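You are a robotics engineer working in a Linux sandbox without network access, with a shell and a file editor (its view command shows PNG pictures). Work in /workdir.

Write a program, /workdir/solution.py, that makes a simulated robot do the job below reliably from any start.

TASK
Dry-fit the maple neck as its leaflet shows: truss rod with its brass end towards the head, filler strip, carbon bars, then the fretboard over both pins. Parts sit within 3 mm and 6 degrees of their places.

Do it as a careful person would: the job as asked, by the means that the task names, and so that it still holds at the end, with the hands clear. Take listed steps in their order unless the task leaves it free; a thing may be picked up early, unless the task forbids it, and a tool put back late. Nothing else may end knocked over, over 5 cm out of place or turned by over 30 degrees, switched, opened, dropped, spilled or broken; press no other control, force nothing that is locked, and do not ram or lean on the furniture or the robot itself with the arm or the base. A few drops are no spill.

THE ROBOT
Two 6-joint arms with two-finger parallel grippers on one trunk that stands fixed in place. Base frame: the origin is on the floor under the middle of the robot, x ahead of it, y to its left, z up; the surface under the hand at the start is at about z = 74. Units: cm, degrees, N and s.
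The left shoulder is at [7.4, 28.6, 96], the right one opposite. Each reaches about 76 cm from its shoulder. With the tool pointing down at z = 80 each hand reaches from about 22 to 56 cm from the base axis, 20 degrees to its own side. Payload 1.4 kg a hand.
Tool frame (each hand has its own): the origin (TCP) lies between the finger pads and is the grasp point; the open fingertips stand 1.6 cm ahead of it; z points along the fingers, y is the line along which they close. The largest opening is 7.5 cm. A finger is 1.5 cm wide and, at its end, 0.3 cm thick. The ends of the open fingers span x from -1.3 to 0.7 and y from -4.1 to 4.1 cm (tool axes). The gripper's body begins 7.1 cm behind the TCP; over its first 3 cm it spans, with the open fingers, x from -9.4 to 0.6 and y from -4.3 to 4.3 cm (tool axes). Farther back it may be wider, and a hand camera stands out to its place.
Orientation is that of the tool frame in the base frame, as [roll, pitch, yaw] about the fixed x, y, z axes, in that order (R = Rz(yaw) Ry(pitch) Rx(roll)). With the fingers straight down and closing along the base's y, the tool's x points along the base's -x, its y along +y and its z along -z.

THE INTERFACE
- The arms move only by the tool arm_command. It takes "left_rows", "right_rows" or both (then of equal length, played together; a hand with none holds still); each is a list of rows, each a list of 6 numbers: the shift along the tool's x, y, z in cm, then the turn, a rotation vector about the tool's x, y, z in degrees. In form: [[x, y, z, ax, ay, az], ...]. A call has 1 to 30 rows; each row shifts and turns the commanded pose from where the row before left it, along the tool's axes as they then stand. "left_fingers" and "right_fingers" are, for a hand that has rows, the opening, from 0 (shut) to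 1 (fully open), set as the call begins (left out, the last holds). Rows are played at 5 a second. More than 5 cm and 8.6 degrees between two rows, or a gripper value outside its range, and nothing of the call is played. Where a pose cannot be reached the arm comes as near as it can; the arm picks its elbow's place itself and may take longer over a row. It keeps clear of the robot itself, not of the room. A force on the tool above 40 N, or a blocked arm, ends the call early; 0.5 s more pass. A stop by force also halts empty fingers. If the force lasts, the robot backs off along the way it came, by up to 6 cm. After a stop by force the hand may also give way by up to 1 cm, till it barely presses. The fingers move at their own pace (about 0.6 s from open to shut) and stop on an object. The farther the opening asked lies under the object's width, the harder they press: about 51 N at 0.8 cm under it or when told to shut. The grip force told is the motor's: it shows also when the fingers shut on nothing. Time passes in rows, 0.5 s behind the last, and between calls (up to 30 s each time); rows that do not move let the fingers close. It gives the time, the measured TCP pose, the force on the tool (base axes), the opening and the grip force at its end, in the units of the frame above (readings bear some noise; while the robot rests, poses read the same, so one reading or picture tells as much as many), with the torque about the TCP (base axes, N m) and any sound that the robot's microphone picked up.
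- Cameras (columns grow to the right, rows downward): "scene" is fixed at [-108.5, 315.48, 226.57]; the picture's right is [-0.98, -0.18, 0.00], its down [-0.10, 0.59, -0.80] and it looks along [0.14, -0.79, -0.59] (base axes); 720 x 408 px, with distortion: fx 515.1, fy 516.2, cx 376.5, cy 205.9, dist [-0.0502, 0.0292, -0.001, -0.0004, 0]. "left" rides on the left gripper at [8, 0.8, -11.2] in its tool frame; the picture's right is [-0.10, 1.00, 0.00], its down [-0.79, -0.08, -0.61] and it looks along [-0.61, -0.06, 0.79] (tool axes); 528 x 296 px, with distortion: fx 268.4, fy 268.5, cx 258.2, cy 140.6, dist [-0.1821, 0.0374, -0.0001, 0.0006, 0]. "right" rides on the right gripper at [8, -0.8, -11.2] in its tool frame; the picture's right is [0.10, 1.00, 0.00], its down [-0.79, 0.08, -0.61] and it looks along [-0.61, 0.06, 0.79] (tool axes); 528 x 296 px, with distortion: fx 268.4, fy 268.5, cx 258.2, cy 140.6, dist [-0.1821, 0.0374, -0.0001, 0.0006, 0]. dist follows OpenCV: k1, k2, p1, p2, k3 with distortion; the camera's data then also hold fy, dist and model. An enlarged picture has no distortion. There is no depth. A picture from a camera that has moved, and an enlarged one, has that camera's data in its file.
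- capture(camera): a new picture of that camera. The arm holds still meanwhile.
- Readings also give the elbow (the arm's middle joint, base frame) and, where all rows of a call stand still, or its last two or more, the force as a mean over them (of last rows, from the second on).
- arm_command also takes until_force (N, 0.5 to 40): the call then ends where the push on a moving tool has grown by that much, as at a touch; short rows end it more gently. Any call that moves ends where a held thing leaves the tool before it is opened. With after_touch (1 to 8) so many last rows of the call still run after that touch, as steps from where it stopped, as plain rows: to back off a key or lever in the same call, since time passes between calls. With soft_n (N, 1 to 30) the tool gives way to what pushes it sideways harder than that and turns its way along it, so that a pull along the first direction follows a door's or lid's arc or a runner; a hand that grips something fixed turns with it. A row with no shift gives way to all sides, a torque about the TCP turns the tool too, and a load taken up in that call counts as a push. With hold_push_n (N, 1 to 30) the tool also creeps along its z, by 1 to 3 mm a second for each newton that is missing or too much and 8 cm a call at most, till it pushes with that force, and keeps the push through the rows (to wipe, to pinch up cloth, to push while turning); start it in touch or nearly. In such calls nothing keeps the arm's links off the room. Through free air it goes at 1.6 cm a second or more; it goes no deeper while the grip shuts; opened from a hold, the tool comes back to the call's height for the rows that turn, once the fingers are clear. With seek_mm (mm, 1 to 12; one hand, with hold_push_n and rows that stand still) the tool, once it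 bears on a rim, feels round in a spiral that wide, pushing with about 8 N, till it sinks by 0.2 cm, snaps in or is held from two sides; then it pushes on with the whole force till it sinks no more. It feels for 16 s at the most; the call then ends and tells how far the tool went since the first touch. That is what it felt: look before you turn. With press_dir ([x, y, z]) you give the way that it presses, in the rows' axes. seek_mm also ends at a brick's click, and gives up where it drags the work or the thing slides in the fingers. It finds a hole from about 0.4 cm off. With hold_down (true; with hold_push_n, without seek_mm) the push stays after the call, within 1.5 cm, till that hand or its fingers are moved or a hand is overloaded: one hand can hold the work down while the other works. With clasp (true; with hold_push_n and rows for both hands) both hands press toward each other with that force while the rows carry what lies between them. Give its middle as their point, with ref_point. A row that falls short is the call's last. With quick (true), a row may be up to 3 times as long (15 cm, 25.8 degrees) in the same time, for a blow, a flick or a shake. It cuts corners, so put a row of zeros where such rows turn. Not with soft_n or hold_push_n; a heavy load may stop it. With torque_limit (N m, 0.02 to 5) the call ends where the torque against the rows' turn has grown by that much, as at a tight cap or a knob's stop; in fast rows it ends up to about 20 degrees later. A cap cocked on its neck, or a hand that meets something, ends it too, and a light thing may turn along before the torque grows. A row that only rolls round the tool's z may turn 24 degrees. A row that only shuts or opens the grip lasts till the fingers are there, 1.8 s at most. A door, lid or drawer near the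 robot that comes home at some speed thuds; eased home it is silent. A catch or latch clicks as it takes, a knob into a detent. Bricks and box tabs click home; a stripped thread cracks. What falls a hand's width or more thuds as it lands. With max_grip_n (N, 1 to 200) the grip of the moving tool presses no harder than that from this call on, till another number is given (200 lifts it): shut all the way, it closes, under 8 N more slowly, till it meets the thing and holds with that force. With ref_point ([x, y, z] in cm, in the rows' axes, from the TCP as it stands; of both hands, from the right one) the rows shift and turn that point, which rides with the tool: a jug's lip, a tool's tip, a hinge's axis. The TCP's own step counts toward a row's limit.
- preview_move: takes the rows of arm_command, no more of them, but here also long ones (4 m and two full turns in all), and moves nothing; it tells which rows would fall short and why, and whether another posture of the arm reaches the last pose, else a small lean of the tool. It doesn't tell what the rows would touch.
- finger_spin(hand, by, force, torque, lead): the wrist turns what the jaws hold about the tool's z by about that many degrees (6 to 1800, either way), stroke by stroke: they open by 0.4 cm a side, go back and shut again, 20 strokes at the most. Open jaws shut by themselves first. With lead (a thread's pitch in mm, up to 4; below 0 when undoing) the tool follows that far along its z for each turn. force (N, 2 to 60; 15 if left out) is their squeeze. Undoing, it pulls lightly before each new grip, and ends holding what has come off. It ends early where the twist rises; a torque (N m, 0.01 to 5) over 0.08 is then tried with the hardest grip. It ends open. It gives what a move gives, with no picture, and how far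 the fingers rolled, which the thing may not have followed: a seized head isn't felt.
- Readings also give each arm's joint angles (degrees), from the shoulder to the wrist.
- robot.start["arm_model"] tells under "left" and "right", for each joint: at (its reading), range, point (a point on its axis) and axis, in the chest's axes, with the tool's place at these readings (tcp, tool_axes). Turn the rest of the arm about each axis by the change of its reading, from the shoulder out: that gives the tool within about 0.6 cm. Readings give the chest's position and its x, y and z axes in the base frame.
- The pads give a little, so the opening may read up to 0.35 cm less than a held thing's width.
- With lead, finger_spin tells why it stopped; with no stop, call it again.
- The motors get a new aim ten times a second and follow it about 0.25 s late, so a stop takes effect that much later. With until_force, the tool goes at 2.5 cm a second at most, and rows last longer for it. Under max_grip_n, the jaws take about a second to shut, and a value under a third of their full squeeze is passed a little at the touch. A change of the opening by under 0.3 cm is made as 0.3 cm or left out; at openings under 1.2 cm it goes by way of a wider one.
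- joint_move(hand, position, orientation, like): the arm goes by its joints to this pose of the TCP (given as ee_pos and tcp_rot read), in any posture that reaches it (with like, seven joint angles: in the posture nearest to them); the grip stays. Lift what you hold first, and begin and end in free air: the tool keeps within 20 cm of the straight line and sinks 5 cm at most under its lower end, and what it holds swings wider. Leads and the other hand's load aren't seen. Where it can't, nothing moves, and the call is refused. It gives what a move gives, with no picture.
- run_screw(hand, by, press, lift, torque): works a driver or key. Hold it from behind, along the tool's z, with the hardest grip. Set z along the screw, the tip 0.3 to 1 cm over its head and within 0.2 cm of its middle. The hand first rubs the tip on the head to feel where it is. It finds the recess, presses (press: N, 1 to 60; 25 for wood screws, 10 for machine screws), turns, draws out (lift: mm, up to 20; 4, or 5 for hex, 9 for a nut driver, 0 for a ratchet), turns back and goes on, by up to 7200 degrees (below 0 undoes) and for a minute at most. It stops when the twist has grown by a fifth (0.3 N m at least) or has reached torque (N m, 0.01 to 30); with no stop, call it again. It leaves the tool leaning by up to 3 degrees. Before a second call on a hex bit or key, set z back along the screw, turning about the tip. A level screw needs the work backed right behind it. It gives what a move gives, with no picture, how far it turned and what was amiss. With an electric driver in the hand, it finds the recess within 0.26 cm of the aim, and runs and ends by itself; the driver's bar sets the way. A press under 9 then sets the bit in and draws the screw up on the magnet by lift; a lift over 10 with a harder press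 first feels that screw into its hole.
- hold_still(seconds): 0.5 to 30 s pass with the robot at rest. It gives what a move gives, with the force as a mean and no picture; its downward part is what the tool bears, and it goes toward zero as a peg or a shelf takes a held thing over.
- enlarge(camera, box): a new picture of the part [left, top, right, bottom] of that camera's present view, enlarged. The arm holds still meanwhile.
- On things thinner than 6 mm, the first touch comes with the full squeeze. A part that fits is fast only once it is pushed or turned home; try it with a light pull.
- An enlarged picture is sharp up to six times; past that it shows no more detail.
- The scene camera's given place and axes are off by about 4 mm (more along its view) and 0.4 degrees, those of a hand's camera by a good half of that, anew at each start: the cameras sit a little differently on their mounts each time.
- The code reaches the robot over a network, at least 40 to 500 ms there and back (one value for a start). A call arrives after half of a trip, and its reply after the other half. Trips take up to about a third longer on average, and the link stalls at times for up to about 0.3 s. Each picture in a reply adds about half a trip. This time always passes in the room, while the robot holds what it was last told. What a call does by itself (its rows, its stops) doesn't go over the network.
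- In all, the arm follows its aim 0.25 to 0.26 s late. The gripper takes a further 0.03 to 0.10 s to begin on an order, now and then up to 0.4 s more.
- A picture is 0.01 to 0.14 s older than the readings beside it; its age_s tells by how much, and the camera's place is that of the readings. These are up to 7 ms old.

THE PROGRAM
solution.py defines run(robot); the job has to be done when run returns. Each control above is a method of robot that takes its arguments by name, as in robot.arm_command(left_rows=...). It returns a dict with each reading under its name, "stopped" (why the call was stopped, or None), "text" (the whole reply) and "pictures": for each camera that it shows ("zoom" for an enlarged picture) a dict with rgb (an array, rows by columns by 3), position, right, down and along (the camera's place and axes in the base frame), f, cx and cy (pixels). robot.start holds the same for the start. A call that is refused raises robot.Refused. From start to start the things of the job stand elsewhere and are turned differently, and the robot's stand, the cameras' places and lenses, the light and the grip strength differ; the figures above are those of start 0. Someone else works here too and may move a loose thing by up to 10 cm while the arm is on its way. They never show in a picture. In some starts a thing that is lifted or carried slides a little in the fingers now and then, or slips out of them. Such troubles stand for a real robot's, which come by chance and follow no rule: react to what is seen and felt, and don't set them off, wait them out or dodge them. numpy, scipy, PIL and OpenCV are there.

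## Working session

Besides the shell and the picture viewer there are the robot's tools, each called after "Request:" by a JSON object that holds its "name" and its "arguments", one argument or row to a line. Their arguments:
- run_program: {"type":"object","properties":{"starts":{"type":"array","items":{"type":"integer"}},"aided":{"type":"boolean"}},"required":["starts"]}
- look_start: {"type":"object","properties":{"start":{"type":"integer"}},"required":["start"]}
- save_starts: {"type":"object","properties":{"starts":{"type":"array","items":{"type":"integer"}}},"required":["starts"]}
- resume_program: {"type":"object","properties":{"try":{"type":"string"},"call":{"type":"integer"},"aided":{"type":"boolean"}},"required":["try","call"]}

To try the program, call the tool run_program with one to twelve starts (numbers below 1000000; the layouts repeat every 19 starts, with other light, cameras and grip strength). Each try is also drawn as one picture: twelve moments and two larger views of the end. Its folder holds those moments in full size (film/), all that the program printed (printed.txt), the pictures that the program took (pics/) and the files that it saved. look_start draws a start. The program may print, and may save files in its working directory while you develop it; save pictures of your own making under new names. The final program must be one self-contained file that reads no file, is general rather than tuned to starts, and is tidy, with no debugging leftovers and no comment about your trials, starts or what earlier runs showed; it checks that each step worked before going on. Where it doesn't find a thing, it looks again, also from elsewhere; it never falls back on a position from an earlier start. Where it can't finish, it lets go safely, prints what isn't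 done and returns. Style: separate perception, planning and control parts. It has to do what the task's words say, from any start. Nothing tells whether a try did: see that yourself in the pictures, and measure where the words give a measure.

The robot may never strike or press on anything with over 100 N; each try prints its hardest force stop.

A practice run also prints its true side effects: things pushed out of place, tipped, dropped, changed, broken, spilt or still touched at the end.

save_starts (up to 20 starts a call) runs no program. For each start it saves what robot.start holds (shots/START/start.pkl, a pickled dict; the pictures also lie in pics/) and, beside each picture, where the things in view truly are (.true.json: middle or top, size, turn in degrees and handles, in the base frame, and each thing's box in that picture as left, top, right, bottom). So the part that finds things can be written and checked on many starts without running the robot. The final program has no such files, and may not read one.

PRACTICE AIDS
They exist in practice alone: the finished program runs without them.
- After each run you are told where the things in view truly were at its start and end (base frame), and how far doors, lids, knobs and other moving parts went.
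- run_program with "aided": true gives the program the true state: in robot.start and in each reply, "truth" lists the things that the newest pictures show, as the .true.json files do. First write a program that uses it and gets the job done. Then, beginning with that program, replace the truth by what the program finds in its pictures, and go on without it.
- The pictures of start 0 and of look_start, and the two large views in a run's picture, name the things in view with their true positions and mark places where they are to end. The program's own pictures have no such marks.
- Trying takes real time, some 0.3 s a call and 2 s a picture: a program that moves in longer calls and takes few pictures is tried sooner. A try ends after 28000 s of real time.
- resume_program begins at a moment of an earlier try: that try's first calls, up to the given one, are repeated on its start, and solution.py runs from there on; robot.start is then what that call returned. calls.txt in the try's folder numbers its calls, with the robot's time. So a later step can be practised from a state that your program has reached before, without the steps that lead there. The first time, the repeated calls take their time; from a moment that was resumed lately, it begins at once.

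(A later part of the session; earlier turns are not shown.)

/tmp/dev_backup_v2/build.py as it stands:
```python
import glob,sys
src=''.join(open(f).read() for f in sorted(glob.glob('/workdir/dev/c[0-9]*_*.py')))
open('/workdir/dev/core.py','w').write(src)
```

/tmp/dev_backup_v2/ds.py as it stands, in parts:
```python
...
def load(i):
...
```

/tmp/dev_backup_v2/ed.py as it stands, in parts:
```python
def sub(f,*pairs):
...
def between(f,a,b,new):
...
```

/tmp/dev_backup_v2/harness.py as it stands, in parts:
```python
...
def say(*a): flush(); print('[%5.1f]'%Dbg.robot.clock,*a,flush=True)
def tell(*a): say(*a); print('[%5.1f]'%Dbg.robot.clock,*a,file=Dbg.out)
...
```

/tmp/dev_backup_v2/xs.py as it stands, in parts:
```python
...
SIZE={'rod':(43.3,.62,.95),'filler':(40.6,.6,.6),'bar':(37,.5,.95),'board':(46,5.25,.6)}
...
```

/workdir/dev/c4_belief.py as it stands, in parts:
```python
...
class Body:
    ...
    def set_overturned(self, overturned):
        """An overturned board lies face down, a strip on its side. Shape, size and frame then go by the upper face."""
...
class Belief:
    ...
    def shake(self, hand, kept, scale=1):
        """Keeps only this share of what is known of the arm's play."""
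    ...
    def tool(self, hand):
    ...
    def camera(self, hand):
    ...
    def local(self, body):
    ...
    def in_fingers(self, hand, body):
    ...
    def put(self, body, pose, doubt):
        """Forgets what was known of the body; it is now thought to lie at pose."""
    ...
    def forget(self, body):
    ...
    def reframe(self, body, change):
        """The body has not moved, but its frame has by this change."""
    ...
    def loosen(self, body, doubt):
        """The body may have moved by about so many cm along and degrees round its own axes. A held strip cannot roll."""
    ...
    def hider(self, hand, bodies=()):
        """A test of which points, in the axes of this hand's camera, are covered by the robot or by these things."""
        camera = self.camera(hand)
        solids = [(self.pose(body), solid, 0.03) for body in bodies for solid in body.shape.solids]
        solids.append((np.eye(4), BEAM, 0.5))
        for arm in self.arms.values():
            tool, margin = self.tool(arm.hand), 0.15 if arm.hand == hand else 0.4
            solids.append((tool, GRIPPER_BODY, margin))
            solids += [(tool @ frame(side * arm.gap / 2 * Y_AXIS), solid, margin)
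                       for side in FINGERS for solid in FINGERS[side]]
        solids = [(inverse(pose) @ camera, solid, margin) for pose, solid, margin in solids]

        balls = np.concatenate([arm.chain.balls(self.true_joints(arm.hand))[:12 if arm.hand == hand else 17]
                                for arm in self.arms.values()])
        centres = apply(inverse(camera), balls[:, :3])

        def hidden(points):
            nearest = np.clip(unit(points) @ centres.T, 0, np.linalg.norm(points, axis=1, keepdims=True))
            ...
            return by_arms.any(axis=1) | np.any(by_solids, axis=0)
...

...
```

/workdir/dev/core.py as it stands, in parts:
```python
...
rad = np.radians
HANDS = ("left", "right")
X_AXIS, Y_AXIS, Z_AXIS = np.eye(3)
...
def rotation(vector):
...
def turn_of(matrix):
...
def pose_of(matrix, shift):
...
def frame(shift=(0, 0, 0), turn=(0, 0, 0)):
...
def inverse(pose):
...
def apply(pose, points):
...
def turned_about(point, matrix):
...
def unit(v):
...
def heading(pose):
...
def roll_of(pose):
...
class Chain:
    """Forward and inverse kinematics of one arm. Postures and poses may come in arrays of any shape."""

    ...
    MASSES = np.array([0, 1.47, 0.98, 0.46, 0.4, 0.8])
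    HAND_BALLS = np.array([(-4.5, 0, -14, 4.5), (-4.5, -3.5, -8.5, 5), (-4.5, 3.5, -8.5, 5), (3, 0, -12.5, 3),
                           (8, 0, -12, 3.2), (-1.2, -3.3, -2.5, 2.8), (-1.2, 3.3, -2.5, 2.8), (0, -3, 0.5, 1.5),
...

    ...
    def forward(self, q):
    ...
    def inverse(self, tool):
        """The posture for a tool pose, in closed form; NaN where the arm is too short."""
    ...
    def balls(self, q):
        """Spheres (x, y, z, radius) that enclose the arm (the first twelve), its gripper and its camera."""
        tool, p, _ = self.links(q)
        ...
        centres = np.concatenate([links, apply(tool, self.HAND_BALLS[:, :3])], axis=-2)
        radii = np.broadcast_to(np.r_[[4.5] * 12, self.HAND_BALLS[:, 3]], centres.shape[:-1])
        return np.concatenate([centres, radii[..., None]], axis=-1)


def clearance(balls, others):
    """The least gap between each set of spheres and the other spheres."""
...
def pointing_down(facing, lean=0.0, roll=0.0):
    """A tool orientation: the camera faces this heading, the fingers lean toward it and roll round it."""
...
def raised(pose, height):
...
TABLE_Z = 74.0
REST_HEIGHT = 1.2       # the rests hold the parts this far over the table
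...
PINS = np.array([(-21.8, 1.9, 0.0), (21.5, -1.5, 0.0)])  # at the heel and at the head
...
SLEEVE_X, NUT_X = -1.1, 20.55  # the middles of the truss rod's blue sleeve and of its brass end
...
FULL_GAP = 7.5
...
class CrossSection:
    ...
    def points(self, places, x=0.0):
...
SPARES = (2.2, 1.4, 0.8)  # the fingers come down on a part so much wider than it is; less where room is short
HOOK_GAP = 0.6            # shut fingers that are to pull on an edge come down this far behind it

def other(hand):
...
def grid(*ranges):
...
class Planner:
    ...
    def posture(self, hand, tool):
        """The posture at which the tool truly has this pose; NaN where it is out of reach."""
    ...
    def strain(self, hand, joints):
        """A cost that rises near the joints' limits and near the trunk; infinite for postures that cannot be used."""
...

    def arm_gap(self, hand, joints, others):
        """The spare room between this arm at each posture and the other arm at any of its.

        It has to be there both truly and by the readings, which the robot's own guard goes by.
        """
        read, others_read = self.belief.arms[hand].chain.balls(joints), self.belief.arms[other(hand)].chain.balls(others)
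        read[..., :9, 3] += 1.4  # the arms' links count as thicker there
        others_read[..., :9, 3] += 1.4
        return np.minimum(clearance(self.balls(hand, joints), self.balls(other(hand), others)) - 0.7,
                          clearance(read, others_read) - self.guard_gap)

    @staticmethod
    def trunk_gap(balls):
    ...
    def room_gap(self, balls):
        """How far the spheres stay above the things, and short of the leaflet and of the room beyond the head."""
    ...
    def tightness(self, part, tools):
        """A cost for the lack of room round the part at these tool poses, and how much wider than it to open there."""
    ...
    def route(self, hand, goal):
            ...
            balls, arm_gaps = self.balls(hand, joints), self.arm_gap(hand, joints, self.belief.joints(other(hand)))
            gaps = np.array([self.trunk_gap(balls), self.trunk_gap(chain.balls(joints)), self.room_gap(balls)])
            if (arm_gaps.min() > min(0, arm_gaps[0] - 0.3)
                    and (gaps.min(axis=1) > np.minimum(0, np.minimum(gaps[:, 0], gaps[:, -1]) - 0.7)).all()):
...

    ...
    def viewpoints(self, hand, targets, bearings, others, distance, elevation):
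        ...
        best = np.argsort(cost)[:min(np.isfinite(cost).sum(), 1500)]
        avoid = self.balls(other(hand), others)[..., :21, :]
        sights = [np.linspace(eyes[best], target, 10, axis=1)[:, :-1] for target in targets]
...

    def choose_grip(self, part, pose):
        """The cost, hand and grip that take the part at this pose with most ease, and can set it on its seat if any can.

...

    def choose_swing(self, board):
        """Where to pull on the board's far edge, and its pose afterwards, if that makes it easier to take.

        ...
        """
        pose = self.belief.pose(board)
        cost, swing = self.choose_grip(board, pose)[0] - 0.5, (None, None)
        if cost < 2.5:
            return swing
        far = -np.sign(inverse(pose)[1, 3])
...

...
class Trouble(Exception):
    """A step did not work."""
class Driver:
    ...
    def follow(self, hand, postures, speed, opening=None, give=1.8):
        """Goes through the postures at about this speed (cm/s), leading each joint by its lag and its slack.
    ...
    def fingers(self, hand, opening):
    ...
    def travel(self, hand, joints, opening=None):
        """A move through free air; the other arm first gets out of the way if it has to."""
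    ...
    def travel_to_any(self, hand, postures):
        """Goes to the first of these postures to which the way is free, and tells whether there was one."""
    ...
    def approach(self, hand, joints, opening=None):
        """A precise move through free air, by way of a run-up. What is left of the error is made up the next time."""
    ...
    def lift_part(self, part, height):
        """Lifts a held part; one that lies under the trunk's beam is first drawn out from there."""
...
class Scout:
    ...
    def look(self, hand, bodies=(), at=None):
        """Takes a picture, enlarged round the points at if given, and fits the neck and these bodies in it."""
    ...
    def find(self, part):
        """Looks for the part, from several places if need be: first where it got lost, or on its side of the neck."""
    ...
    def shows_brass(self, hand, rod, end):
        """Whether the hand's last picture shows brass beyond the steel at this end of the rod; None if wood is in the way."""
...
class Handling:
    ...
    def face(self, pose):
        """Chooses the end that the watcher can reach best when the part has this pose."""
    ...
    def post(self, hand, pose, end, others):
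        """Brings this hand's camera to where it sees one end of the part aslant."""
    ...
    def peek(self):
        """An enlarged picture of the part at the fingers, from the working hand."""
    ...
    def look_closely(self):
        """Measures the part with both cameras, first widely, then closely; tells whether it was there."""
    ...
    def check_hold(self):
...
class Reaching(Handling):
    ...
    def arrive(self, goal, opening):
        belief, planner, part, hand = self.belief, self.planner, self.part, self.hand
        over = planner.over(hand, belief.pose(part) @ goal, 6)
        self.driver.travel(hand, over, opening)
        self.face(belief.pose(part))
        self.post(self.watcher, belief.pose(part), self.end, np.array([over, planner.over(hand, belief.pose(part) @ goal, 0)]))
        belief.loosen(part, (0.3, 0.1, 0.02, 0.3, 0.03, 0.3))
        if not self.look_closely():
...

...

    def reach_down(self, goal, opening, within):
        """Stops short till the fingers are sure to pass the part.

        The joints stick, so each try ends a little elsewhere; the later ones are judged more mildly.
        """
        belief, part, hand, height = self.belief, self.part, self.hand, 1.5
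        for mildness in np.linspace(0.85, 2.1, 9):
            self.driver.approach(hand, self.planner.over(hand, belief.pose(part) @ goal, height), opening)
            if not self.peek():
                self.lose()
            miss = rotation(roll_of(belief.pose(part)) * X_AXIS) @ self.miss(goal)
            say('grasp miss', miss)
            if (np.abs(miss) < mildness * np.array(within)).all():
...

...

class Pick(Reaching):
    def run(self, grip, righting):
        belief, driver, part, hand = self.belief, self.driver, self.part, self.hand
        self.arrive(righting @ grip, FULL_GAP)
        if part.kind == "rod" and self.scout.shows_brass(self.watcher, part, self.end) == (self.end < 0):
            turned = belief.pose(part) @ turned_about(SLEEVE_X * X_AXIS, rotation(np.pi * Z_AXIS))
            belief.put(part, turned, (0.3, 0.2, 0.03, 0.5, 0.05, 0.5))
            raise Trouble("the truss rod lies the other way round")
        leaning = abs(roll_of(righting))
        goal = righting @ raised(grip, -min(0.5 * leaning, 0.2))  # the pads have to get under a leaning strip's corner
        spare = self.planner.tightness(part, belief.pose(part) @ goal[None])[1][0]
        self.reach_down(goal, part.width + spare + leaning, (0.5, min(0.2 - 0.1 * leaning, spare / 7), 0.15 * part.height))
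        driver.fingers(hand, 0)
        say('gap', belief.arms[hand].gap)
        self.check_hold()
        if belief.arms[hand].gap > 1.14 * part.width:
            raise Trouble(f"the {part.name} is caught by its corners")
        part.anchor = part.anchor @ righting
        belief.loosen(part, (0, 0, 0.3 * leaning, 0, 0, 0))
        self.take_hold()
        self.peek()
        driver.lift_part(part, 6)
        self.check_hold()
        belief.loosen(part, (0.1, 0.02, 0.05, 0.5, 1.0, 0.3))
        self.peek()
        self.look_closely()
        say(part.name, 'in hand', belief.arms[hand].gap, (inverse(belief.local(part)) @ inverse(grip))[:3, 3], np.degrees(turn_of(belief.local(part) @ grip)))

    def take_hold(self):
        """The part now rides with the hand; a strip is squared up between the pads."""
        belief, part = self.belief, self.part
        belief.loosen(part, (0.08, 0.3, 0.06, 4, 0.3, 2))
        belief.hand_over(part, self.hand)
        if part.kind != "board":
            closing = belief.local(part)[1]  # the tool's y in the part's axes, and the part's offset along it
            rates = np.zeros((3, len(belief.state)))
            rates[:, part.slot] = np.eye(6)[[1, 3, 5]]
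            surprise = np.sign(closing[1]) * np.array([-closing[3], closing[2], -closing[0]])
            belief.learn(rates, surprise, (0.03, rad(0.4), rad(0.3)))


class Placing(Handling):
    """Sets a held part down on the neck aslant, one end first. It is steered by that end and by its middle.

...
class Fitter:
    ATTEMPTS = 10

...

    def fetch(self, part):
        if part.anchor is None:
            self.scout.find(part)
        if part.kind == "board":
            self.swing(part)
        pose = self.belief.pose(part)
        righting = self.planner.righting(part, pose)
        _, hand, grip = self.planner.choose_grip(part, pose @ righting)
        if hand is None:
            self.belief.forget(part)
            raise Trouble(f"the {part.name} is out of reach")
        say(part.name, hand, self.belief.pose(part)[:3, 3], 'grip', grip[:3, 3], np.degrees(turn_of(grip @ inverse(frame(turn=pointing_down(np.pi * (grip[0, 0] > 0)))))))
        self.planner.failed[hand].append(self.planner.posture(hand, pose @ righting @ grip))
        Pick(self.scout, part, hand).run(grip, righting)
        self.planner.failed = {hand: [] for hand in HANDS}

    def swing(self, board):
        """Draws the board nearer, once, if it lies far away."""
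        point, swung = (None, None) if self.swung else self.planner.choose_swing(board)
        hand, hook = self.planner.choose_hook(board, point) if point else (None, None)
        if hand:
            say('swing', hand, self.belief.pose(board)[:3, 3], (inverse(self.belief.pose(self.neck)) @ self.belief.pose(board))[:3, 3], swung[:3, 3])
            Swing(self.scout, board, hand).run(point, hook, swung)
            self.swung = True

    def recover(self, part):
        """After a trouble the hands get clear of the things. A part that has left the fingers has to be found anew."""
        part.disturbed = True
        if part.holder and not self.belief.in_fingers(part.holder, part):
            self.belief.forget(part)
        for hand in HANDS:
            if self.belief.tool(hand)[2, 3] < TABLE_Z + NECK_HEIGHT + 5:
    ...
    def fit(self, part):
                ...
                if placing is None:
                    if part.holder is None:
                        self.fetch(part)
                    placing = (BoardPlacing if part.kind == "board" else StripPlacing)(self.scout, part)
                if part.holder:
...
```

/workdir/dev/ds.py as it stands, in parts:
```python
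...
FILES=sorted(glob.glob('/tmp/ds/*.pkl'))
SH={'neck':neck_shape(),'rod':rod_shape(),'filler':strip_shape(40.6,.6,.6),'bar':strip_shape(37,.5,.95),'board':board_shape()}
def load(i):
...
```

```bash
cd /workdir/dev; PYTHONPATH=. python3 - <<'E'
from ed import *
sub('c6_plan.py','''    def arm_gap(self, hand, joints, others):
        """The spare room between this arm at each posture and the other arm at any of its.

        It has to be there both truly and by the readings, which the robot's own guard goes by.
        """
        read, others_read = self.belief.arms[hand].chain.balls(joints), self.belief.arms[other(hand)].chain.balls(others)
        read[..., :9, 3] += 1.4  # the arms' links count as thicker there
        others_read[..., :9, 3] += 1.4
        return np.minimum(clearance(self.balls(hand, joints), self.balls(other(hand), others)) - 0.7,
                          clearance(read, others_read) - self.guard_gap)
''','''    def arm_gap(self, hand, joints, others, count=None):
        """The spare room between this arm at each posture and the other arm (its first count spheres) at any of its.

        It has to be there both truly and by the readings, which the robot's own guard goes by.
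        """
        read, others_read = self.belief.arms[hand].chain.balls(joints), self.belief.arms[other(hand)].chain.balls(others)
        read[..., :9, 3] += 1.4  # the arms' links count as thicker there
        others_read[..., :9, 3] += 1.4
        return np.minimum(clearance(self.balls(hand, joints), self.balls(other(hand), others)[..., :count, :]) - 0.7,
                          clearance(read, others_read) - self.guard_gap)

    @staticmethod
    def own_gap(balls):
        """How far a held part stays from the links of its own arm."""
        apart = balls[..., Chain.BALLS:, None, :3] - balls[..., None, :Chain.LINK_BALLS, :3]
        return np.linalg.norm(apart, axis=-1).min(axis=(-2, -1), initial=np.inf) - 6
''','self.room_gap(balls)])\n','self.room_gap(balls), self.own_gap(balls)])\n','others)[..., :21, :]','others)[..., :Chain.BALLS, :]')
sub('c1_geom.py','''    HAND_BALLS = np.array([''','''    LINK_BALLS, BALLS = 12, 21          # so many spheres enclose the links, and so many the whole arm
    HAND_BALLS = np.array([''','enclose the arm (the first twelve), its gripper','enclose the links, the gripper','[4.5] * 12','[4.5] * self.LINK_BALLS',' and its camera."""',' and the camera."""')
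sub('c4_belief.py','[:12 if arm.hand == hand else 17]','[:Chain.LINK_BALLS + 5 * (arm.hand != hand)]')
between('c6_plan.py','    def choose_grip(self','    def choose_swing','''    def seat_cost(self, part, hand, grips):
        """How hard it is for the hand to set the part on its seat with each of these grips; over 8 if it cannot."""
        seat = self.belief.pose(self.neck) @ frame((*part.seat[:2], 0))
        joints = self.posture(hand, np.array([seat, raised(seat, 5)]) @ grips[:, None])
        # An arm that reaches along the neck has the least fine control over a part's place along it.
        along = unit((seat[:3, 3] - self.belief.arms[hand].chain.points[0]) * [1, 1, 0]) @ seat[:3, 0]
        cost = along ** 4 + np.minimum(self.strain(hand, joints), 10).sum(axis=1) / 2
        return cost + 3 * np.exp(np.fmin(rad(35) - joints[:, 0, 2], 0) / rad(12))  # fine steps need a bent elbow

    def reaches_seat(self, part):
        seat = self.belief.pose(self.neck) @ frame((*part.seat[:2], 0.5))
        return not np.isnan(self.posture(part.holder, seat @ inverse(self.belief.local(part)))).any()

    def choose_grip(self, part, pose):
        """The cost, hand and grip that take the part at this pose with most ease, and can set it on its seat if any can.

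        The board may lie beyond the reach of a square grip, so askew ones count too, at a price. They go as deep as
        the table allows, and serve only to bring it nearer. An overturned part is taken off its middle, which leaves
        room for the other hand.
        """
        wide = part.kind == "board"
        shifts, yaws, rolls = ((np.arange(-6, 7, 2), np.arange(-9, 10, 3), np.arange(-10, 11, 2.5)) if wide
                               else (np.arange(-10, 11, 2), [0], [-6, 0, 6]))
        facing, lean, shift, yaw, roll = grid((0, np.pi), rad(np.arange(-25, 46, 5)), shifts, rad(yaws), rad(rolls))
        askew = wide & ((roll != 0) | (yaw != 0))  # a strip just rolls along with the pads
        room = pose[2, 3] - TABLE_Z - 0.15 - (part.width + 0.7) * np.abs(np.tan(roll))
        depth = np.where(askew, np.minimum(room, 0.9), part.depth)
        grips = self.grips(part, part.balance + shift, facing + yaw, lean, roll, depth)
        price = (lean / rad(35)) ** 2 + np.where(askew, np.where(room > 0.5, 2, np.inf), 0)
        price += np.abs(yaw) / rad(2.5) + np.abs(roll) / rad(4) + (roll / rad(7)) ** 4 / 3
        if part.overturned:
            price += np.abs(shift * np.cos(facing) + (4 if wide else 8)) / 2
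        else:
            price += np.abs(shift) / 1.5 if wide else np.abs(shift) / 5 + np.maximum(np.abs(shift) - 4, 0) * 0.8
        best = (np.inf, None, None)
        for hand in HANDS:
            joints = self.posture(hand, pose @ grips)
            cost = price + self.strain(hand, joints) + np.fmax(rad(40) - joints[:, 2], 0) / rad(2.5)
            for tried in self.failed[hand]:
                cost += 1.5 * np.exp(-np.linalg.norm(joints - tried, axis=1) / rad(20))
            chosen = np.argsort(cost)[:min(np.isfinite(cost).sum(), 600)]
            cost[chosen] += self.tightness(part, pose @ grips[chosen])[0]
            chosen = chosen[np.argsort(cost[chosen])[:min(np.isfinite(cost[chosen]).sum(), 150)]]
            if len(chosen):
                cost = cost[chosen] + np.minimum(self.strain(hand, self.posture(hand, raised(pose, 3) @ grips[chosen])), 3) / 2
                cost += (self.seat_cost(part, other(hand), grips[~askew]).min() if part.overturned
                         else self.seat_cost(part, hand, grips[chosen]))
                best = min(best, (cost.min(), hand, grips[chosen[cost.argmin()]]), key=lambda item: item[0])
        return best

    def choose_pass(self, part):
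        """How the other hand can take a held part over in the air, upright.

        Gives the holder's posture, the change from the part's frame to its upright one, and the new grip in that.
        """
        giver, taker, held = part.holder, other(part.holder), inverse(self.belief.local(part))
        angles = [0] if not part.overturned else [180] if part.kind == "board" else [-90, 90]
        facing, lean, shift, angle = grid((0, np.pi), rad(np.arange(-10, 41, 10)), np.arange(-8, 9, 2), rad(angles))
        changes = pose_of(rotation(np.outer(angle, X_AXIS)), -part.height / 2 * Z_AXIS) @ frame(part.size[2] / 2 * Z_AXIS)
        grips = self.grips(part, part.balance + shift, facing, lean, 0 * lean, part.depth)
        hands = [np.concatenate([apply(tools, Chain.HAND_BALLS[:, :3]), np.tile(Chain.HAND_BALLS[:, 3:], (len(tools), 1, 1))], -1)
                 for tools in (changes @ grips, held[None])]
        spare = clearance(*hands) - self.guard_gap
        price = np.abs(shift) / 3 + (lean / rad(45)) ** 2 + self.seat_cost(part, taker, grips) / 2 + 2 * np.exp(-spare)
        chosen = np.argsort(price)[:16]

        x, y, z, yaw, roll = grid((32, 38, 44), np.arange(-21, 22, 7), (88, 94), rad(np.arange(0, 360, 15)), rad(np.arange(-100, 101, 20)))
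        poses = pose_of(rotation(np.outer(yaw, Z_AXIS)) @ rotation(np.outer(roll, X_AXIS)), np.c_[x, y, z])
        holds = self.posture(giver, poses[:, None] @ np.array([held, raised(held, PASS_GAP)]))
        cost, balls = self.strain(giver, holds).sum(axis=1), self.balls(giver, holds[:, 0])
        usable = (cost < 4) & (np.min([self.room_gap(balls), self.trunk_gap(balls), self.own_gap(balls)], axis=0) > 0)
        poses, holds, cost = poses[usable], holds[usable, 0], cost[usable]
        takes = self.posture(taker, poses[:, None] @ (changes @ grips)[chosen])
        cost = cost[:, None] + price[chosen] + np.exp(1 - self.belief.arms[taker].chain.room(takes) / rad(10)).sum(axis=-1)

        options = []
        for place, k in zip(*np.unravel_index(np.argsort(cost, axis=None)[:600], cost.shape)):
            change, grip = changes[chosen[k]], grips[chosen[k]]
            way = self.posture(taker, poses[place] @ change @ np.array([grip, raised(grip, PASS_GAP)]))
            if np.isfinite(self.strain(taker, way)).all() and self.room_gap(self.balls(taker, way)).min() > 0:
                gap = min(self.arm_gap(taker, way[0], holds[place], Chain.BALLS), self.arm_gap(taker, way[1], holds[place]) + 1)
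                options += [(cost[place, k] + 3 * np.exp(-gap), holds[place], change, grip)] if gap > 0.8 else []
        say('pass options', len(options), usable.sum(), spare[chosen], min([option[0] for option in options], default=None))
        return min(options, key=lambda option: option[0])[1:] if options else None

''')
sub('c6_plan.py','''HOOK_GAP = 0.6 ''','''PASS_GAP = 8.0            # a hand that takes a part over or gives it up stands off this far
HOOK_GAP = 0.6 ''','''        pose = self.belief.pose(board)
        cost, swing = self.choose_grip(board, pose)[0] - 0.5, (None, None)
        if cost < 2.5:
''','''        pose = self.belief.pose(board)
        cost, swing = self.choose_grip(board, pose)[0] - 0.5, (None, None)
        if cost < 2.5 or np.abs(apply(pose, PINS)[:, 2] - board.height - TABLE_Z - REST_HEIGHT).max() > 0.35:
''')
sub('c9_job.py','''    def reach_down(self, goal, opening, within):
        """Stops short till the fingers are sure to pass the part.

        The joints stick, so each try ends a little elsewhere; the later ones are judged more mildly.
        """
        belief, part, hand, height = self.belief, self.part, self.hand, 1.5
        for mildness in np.linspace(0.85, 2.1, 9):
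            self.driver.approach(hand, self.planner.over(hand, belief.pose(part) @ goal, height), opening)
            if not self.peek():
                self.lose()
            miss = rotation(roll_of(belief.pose(part)) * X_AXIS) @ self.miss(goal)
''','''    def over(self, goal, height):
        return self.planner.over(self.hand, self.belief.pose(self.part) @ goal, height)

    def reach_down(self, goal, opening, within, roll=0.0):
        """Stops short till the fingers are sure to pass the part, which has this roll as seen from where they come.

        The joints stick, so each try ends a little elsewhere; the later ones are judged more mildly.
        """
        part, height = self.part, 1.5
        for mildness in np.linspace(0.85, 2.1, 9):
            self.driver.approach(self.hand, self.over(goal, height), opening)
            if not self.peek():
                self.lose()
            miss = rotation(roll * X_AXIS) @ self.miss(goal)
''','''        belief, planner, part, hand = self.belief, self.planner, self.part, self.hand
        over = planner.over(hand, belief.pose(part) @ goal, 6)
        self.driver.travel(hand, over, opening)
        self.face(belief.pose(part))
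        self.post(self.watcher, belief.pose(part), self.end, np.array([over, planner.over(hand, belief.pose(part) @ goal, 0)]))
''','''        belief, part, way = self.belief, self.part, np.array([self.over(goal, 6), self.over(goal, 0)])
        self.driver.travel(self.hand, way[0], opening)
        self.face(belief.pose(part))
        self.post(self.watcher, belief.pose(part), self.end, way)
''')
between('c9_job.py','class Pick(Reaching):','    def take_hold(self):','''class Pick(Reaching):
    def run(self, grip, righting):
        """Picks the part up. Tells False, and leaves it, if it turns out to lie the other way round."""
        belief, driver, part, hand = self.belief, self.driver, self.part, self.hand
        self.arrive(righting @ grip, FULL_GAP)
        if part.kind == "rod" and self.scout.shows_brass(self.watcher, part, self.end) == (self.end < 0):
            belief.reframe(part, turned_about(SLEEVE_X * X_AXIS, rotation(np.pi * Z_AXIS)))
            belief.loosen(part, (0.3, 0, 0, 0, 0, 0))
            return False
        leaning = abs(roll_of(righting))
        goal = righting @ raised(grip, -min(0.5 * leaning, 0.2))  # the pads have to get under a leaning strip's corner
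        spare = self.planner.tightness(part, belief.pose(part) @ goal[None])[1][0]
        within = (0.5, 0.3 if part.kind == "board" else 0.2 - 0.1 * leaning, 0.15 * part.size[2])
        self.reach_down(goal, part.width + spare + leaning, np.minimum(within, (1, spare / 7, 1)), roll_of(belief.pose(part)))
        driver.fingers(hand, 0)
        belief.reframe(part, righting)
        belief.loosen(part, (0, 0, 0.3 * leaning, 0, 0, 0))
        self.feel()
        self.take_hold()
        self.peek()
        driver.lift_part(part, 6)
        self.check_hold()
        belief.loosen(part, (0.1, 0.02, 0.05, 0.5, 1.0, 0.3))
        self.peek()
        self.look_closely()
        say(part.name, 'in hand', belief.arms[hand].gap, (inverse(belief.local(part)) @ inverse(grip))[:3, 3], np.degrees(turn_of(belief.local(part) @ grip)))
        return True

    def feel(self):
        """Checks the grip by the fingers' opening, which also tells whether a strip is upright or on its side."""
        part, gap = self.part, self.belief.arms[self.hand].gap
        say('gap', gap)
        if part.kind in ("rod", "bar") and abs(gap + 0.05 - part.height) < 0.07:
            part.set_overturned(not part.overturned)
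            self.belief.loosen(part, (0, 0, 0.15, 0, 0, 0))
        self.check_hold()
        if gap > part.width + (0.75 if part.kind == "board" else 0.08):
            raise Trouble(f"the {part.name} is caught by its corners")

''')
sub('c9_job.py','''class Placing(Handling):''','''class Passing(Pick):
    """The other hand takes a held part over in the air. It comes at the part's true top, so the part ends upright."""

    def __init__(self, scout, part):
        super().__init__(scout, part, other(part.holder))
        self.change = np.eye(4)  # from the part's frame to its upright one

    def over(self, goal, height, around=0.0):
        upright = self.belief.pose(self.part) @ self.change @ frame(turn=around * X_AXIS)
        return self.planner.posture(self.hand, upright @ raised(inverse(self.change) @ goal, height))

    def lose(self):
        raise Trouble(f"the {self.part.name} does not show in the fingers")

    def run(self):
        belief, driver, part, hand = self.belief, self.driver, self.part, self.hand
        plan = self.planner.choose_pass(part)
        if plan is None:
            raise Trouble(f"the {part.name} cannot be passed to the other hand")
        hold, self.change, grip = plan
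        goal = self.change @ grip
        driver.travel(self.watcher, hold)
        belief.shake(self.watcher, 0, 3)
        for around in rad([-40, 40]):  # views from aside tell how far off it is
            if driver.travel_to_any(hand, [self.over(goal, PASS_GAP + 1, around)]):
                self.size_up()
        driver.travel(hand, self.over(goal, PASS_GAP), FULL_GAP)
        self.size_up()
        outward = {self.watcher: belief.pose(part)[:3, 2], hand: (belief.pose(part) @ self.change)[:3, 2]}
        try:
            self.reach_down(goal, min(part.size[1] + SPARES[0], FULL_GAP), (0.5, 0.2, 0.1), -roll_of(self.change))
            driver.fingers(hand, 0)
            say('pass gap', belief.arms[hand].gap)
            if abs(belief.arms[hand].gap / part.size[1] - 1) > 0.25:
                raise Trouble(f"the {hand} hand did not get hold of the {part.name}")
            belief.reframe(part, self.change)
            part.set_overturned(False)
            self.take_hold()
        finally:
            free = other(part.holder)
            driver.fingers(free, FULL_GAP)
            driver.follow(free, [self.planner.posture(free, frame(PASS_GAP * outward[free]) @ belief.tool(free))], 4)
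        self.check_hold()
        belief.loosen(part, (0.1, 0.02, 0.1, 2, 1.5, 0.3))
        self.peek()

    def size_up(self):
        if not self.belief.in_fingers(self.watcher, self.part):
            self.lose()
        self.scout.look(self.hand, [self.part])
        self.peek()


class Placing(Handling):''')
between('c9_job.py','    def fetch(self, part):','    def swing(self','''    def fetch(self, part):
        if part.anchor is None:
            self.scout.find(part)
        if part.kind == "board":
            self.swing(part)
        for _ in range(2):
            pose = self.belief.pose(part)
            righting = self.planner.righting(part, pose)
            _, hand, grip = self.planner.choose_grip(part, pose @ righting)
            if hand is None:
                raise Trouble(f"the {part.name} is out of reach")
            say(part.name, hand, self.belief.pose(part)[:3, 3], 'grip', grip[:3, 3], np.degrees(turn_of(grip @ inverse(frame(turn=pointing_down(np.pi * (grip[0, 0] > 0)))))))
            self.planner.failed[hand].append(self.planner.posture(hand, pose @ righting @ grip))
            if Pick(self.scout, part, hand).run(grip, righting):
                self.planner.failed = {hand: [] for hand in HANDS}
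                return
        raise Trouble(f"it does not show which way the {part.name} points")

    def ready(self, part):
        """Gets the part upright into a hand that can set it on its seat."""
        if part.holder is None:
            self.fetch(part)
        for _ in range(2):
            if part.overturned or not (part.kind == "board" or self.planner.reaches_seat(part)):
                tell('PASS', part.name, part.holder, part.overturned)
                Passing(self.scout, part).run()

''')
sub('c9_job.py','''                    if part.holder is None:
                        self.fetch(part)
                    placing =''','''                    self.ready(part)
                    placing =''','''        """After a trouble the hands get clear of the things. A part that has left the fingers has to be found anew."""
        part.disturbed = True
        if part.holder and not self.belief.in_fingers(part.holder, part):
            self.belief.forget(part)
''','''        """After a trouble the hands get clear of the things. A part that is not in the fingers has to be found anew."""
        if not (part.holder and self.belief.in_fingers(part.holder, part)):
            self.belief.forget(part)
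''','ATTEMPTS = 10','ATTEMPTS = 14')
E
python3 build.py; python3 -m pyflakes core.py 2>/dev/null | grep -v "say\|tell\|caller"; cp sol_drop2.py ../solution.py; echo '{"seed":5,"attempts":6,"parts":[0,2,4],"lift":0.2,"stop":0}' > drop.json; cat > xp.py <<'E'
from xs import *
import time
for i in range(0,40,5):
  d=load(i); B=d['shots'][0][0][2]
  for h in HANDS: B.arms[h].lens=d['survey'][HANDS.index(h)][1]
  P=Planner(B,B.bodies[0]); core.say=print
  for k,ov in ((1,True),(5,True),(3,False)):
    part=B.bodies[k]; part.size=SIZE[part.kind]; part.shapes=[part.shape]*2; part.set_overturned(ov)
    pose=B.pose(B.bodies[0])@frame((0,P.outward()*(9 if k==5 else -12),-1.6)); B.put(part,pose,(.1,)*6)
    c,h,g=P.choose_grip(part,pose)
    if h is None: print('nogrip'); continue
    part.holder=h; part.anchor=inverse(g); t=time.time(); r=P.choose_pass(part)
    if r: T=B.arms[h].chain.forward(r[0])@part.anchor; print('   ',d['neck'][:2,3].round(),part.kind,h,'grip x',g[0,3].round(),'at',T[:3,3].round(),np.degrees([heading(T),roll_of(T)]).round(),'take x',r[2][0,3].round(),'seat',P.seat_cost(part,other(h),r[2][None]),round(time.time()-t,1),'s')
    part.holder=part.anchor=None
E
sed -i "s/'rod':rod_shape()/'rod':rod_shape(43.3,.62,.95)/; s/board_shape()/board_shape(True)/" ds.py; python3 xp.py 2>&1 | cut -c1-150 | sed 's/pass options \([0-9]* [0-9]*\) .*/opts \1/' | paste - - | head -30
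```

```text
opts 316 803	    [44.  2.] rod left grip x -8.0 at [37. -9. 89.] [-32. -43.] take x 6.0 seat [0.91] 2.9 s
opts 0 661	opts 0 1454
opts 424 1499	    [ 38. -32.] rod left grip x -9.0 at [ 44. -20.  95.] [-150.   80.] take x 3.0 seat [0.23] 3.1 s
opts 0 1045	opts 0 1409
opts 444 1273	    [54.  1.] rod left grip x -8.0 at [38. -0. 95.] [-15. -42.] take x 6.0 seat [0.84] 3.0 s
opts 35 1197	    [54.  1.] board left grip x -6.0 at [43. -7. 95.] [ -32. -100.] take x 3.0 seat [1.97] 1.5 s
opts 388 2214	    [54.  1.] bar left grip x -1.0 at [44. 14. 89.] [-91.  21.] take x 9.0 seat [0.56] 3.3 s
opts 362 1071	    [ 50. -11.] rod left grip x -8.0 at [38. -6. 88.] [-31. -40.] take x 4.0 seat [0.12] 3.2 s
opts 8 1131	    [ 50. -11.] board right grip x 4.0 at [43. 21. 94.] [-132. -100.] take x -5.0 seat [13.21] 1.6 s
opts 0 1794	opts 511 1405
    [ 55. -10.] rod left grip x -8.0 at [37.  1. 87.] [-31. -39.] take x 4.0 seat [0.47] 3.3 s	opts 166 1512
    [ 55. -10.] board right grip x 4.0 at [44.  7. 93.] [-150.  -99.] take x -5.0 seat [13.17] 2.2 s	opts 54 1157
    [ 55. -10.] bar right grip x 1.0 at [ 43. -14.  88.] [-74.  39.] take x -9.0 seat [9.33] 3.0 s	opts 315 1075
    [49. -5.] rod left grip x -8.0 at [38. -7. 89.] [-31. -41.] take x 6.0 seat [0.19] 2.8 s	opts 2 1065
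    [49. -5.] board right grip x 4.0 at [38. 21. 95.] [-134.  -99.] take x -9.0 seat [0.97] 1.5 s	opts 0 1745
opts 366 1082	    [46. 16.] rod right grip x 8.0 at [43.  8. 89.] [-42.  62.] take x -7.0 seat [0.65] 2.8 s
opts 0 785	opts 0 1401
opts 119 737	    [37. 17.] rod right grip x 8.0 at [38. 21. 96.] [-29.  84.] take x -7.0 seat [1.23] 2.1 s
opts 0 499	opts 0 1069
```

```bash
cd /workdir; ls dev; wc -l dev/c*.py; cat dev/drop.json; cat dev/build.py; cat dev/final.py
```

```text
__pycache__
ba0.pkl
ba0.py
ba1.pkl
ba1.py
board0.pkl
build.py
c1_geom.py
c2_models.py
c3_vision.py
c4_belief.py
c5_find.py
c6_plan.py
c7_control.py
c8_survey.py
c9_job.py
cc.py
collect.py
core.py
core_old.py
dbg.py
drop.json
ds.py
ed.py
ends.py
err0.py
ev.py
fin.py
final.py
final_v1.txt
fit0.py
gp.py
harness.py
init.pkl
jc.py
kin.py
lay.py
lib.py
ml.py
neckpics.pkl
o1.py
o2.py
o3.py
o4.py
o5.py
o6.py
o7.py
o8.py
old_job.txt
pc.py
raw.py
rp.py
seq.py
sh.py
sol_board.py
sol_data.py
sol_drop.py
sol_drop2.py
sol_giveup.py
sol_nudge.py
sol_probe.py
sol_stub.py
t1.py
t2.py
t3.py
t4.py
t5.py
t6.py
t7.py
tr.py
tx.py
vis.py
xc.py
xd.py
xp.py
xs.py
xv.py
   200 dev/c1_geom.py
   159 dev/c2_models.py
   172 dev/c3_vision.py
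   284 dev/c4_belief.py
   236 dev/c5_find.py
   344 dev/c6_plan.py
   169 dev/c7_control.py
   302 dev/c8_survey.py
   638 dev/c9_job.py
    16 dev/cc.py
    19 dev/collect.py
  2504 dev/core.py
  1272 dev/core_old.py
  6315 total
{"seed":5,"attempts":6,"parts":[0,2,4],"lift":0.2,"stop":0}
import glob,sys
src=''.join(open(f).read() for f in sorted(glob.glob('/workdir/dev/c[0-9]*_*.py')))
open('/workdir/dev/core.py','w').write(src)
"""Builds the self-contained solution: python3 dev/final.py [out]"""
import glob,re,sys,ast
src=''.join(open(f).read() for f in sorted(glob.glob('/workdir/dev/c[0-9]*_*.py')))
lines=[l for l in src.split('\n') if not re.match(r'\s*(say|tell)\(',l)]
src='\n'.join(lines)
assert not re.search(r'\b(say|tell|caller)\(',src)
ast.parse(src)
open(sys.argv[1] if len(sys.argv)>1 else '/workdir/solution.py','w').write(src)
print(len(lines),'lines; longest',max(map(len,lines)))
```

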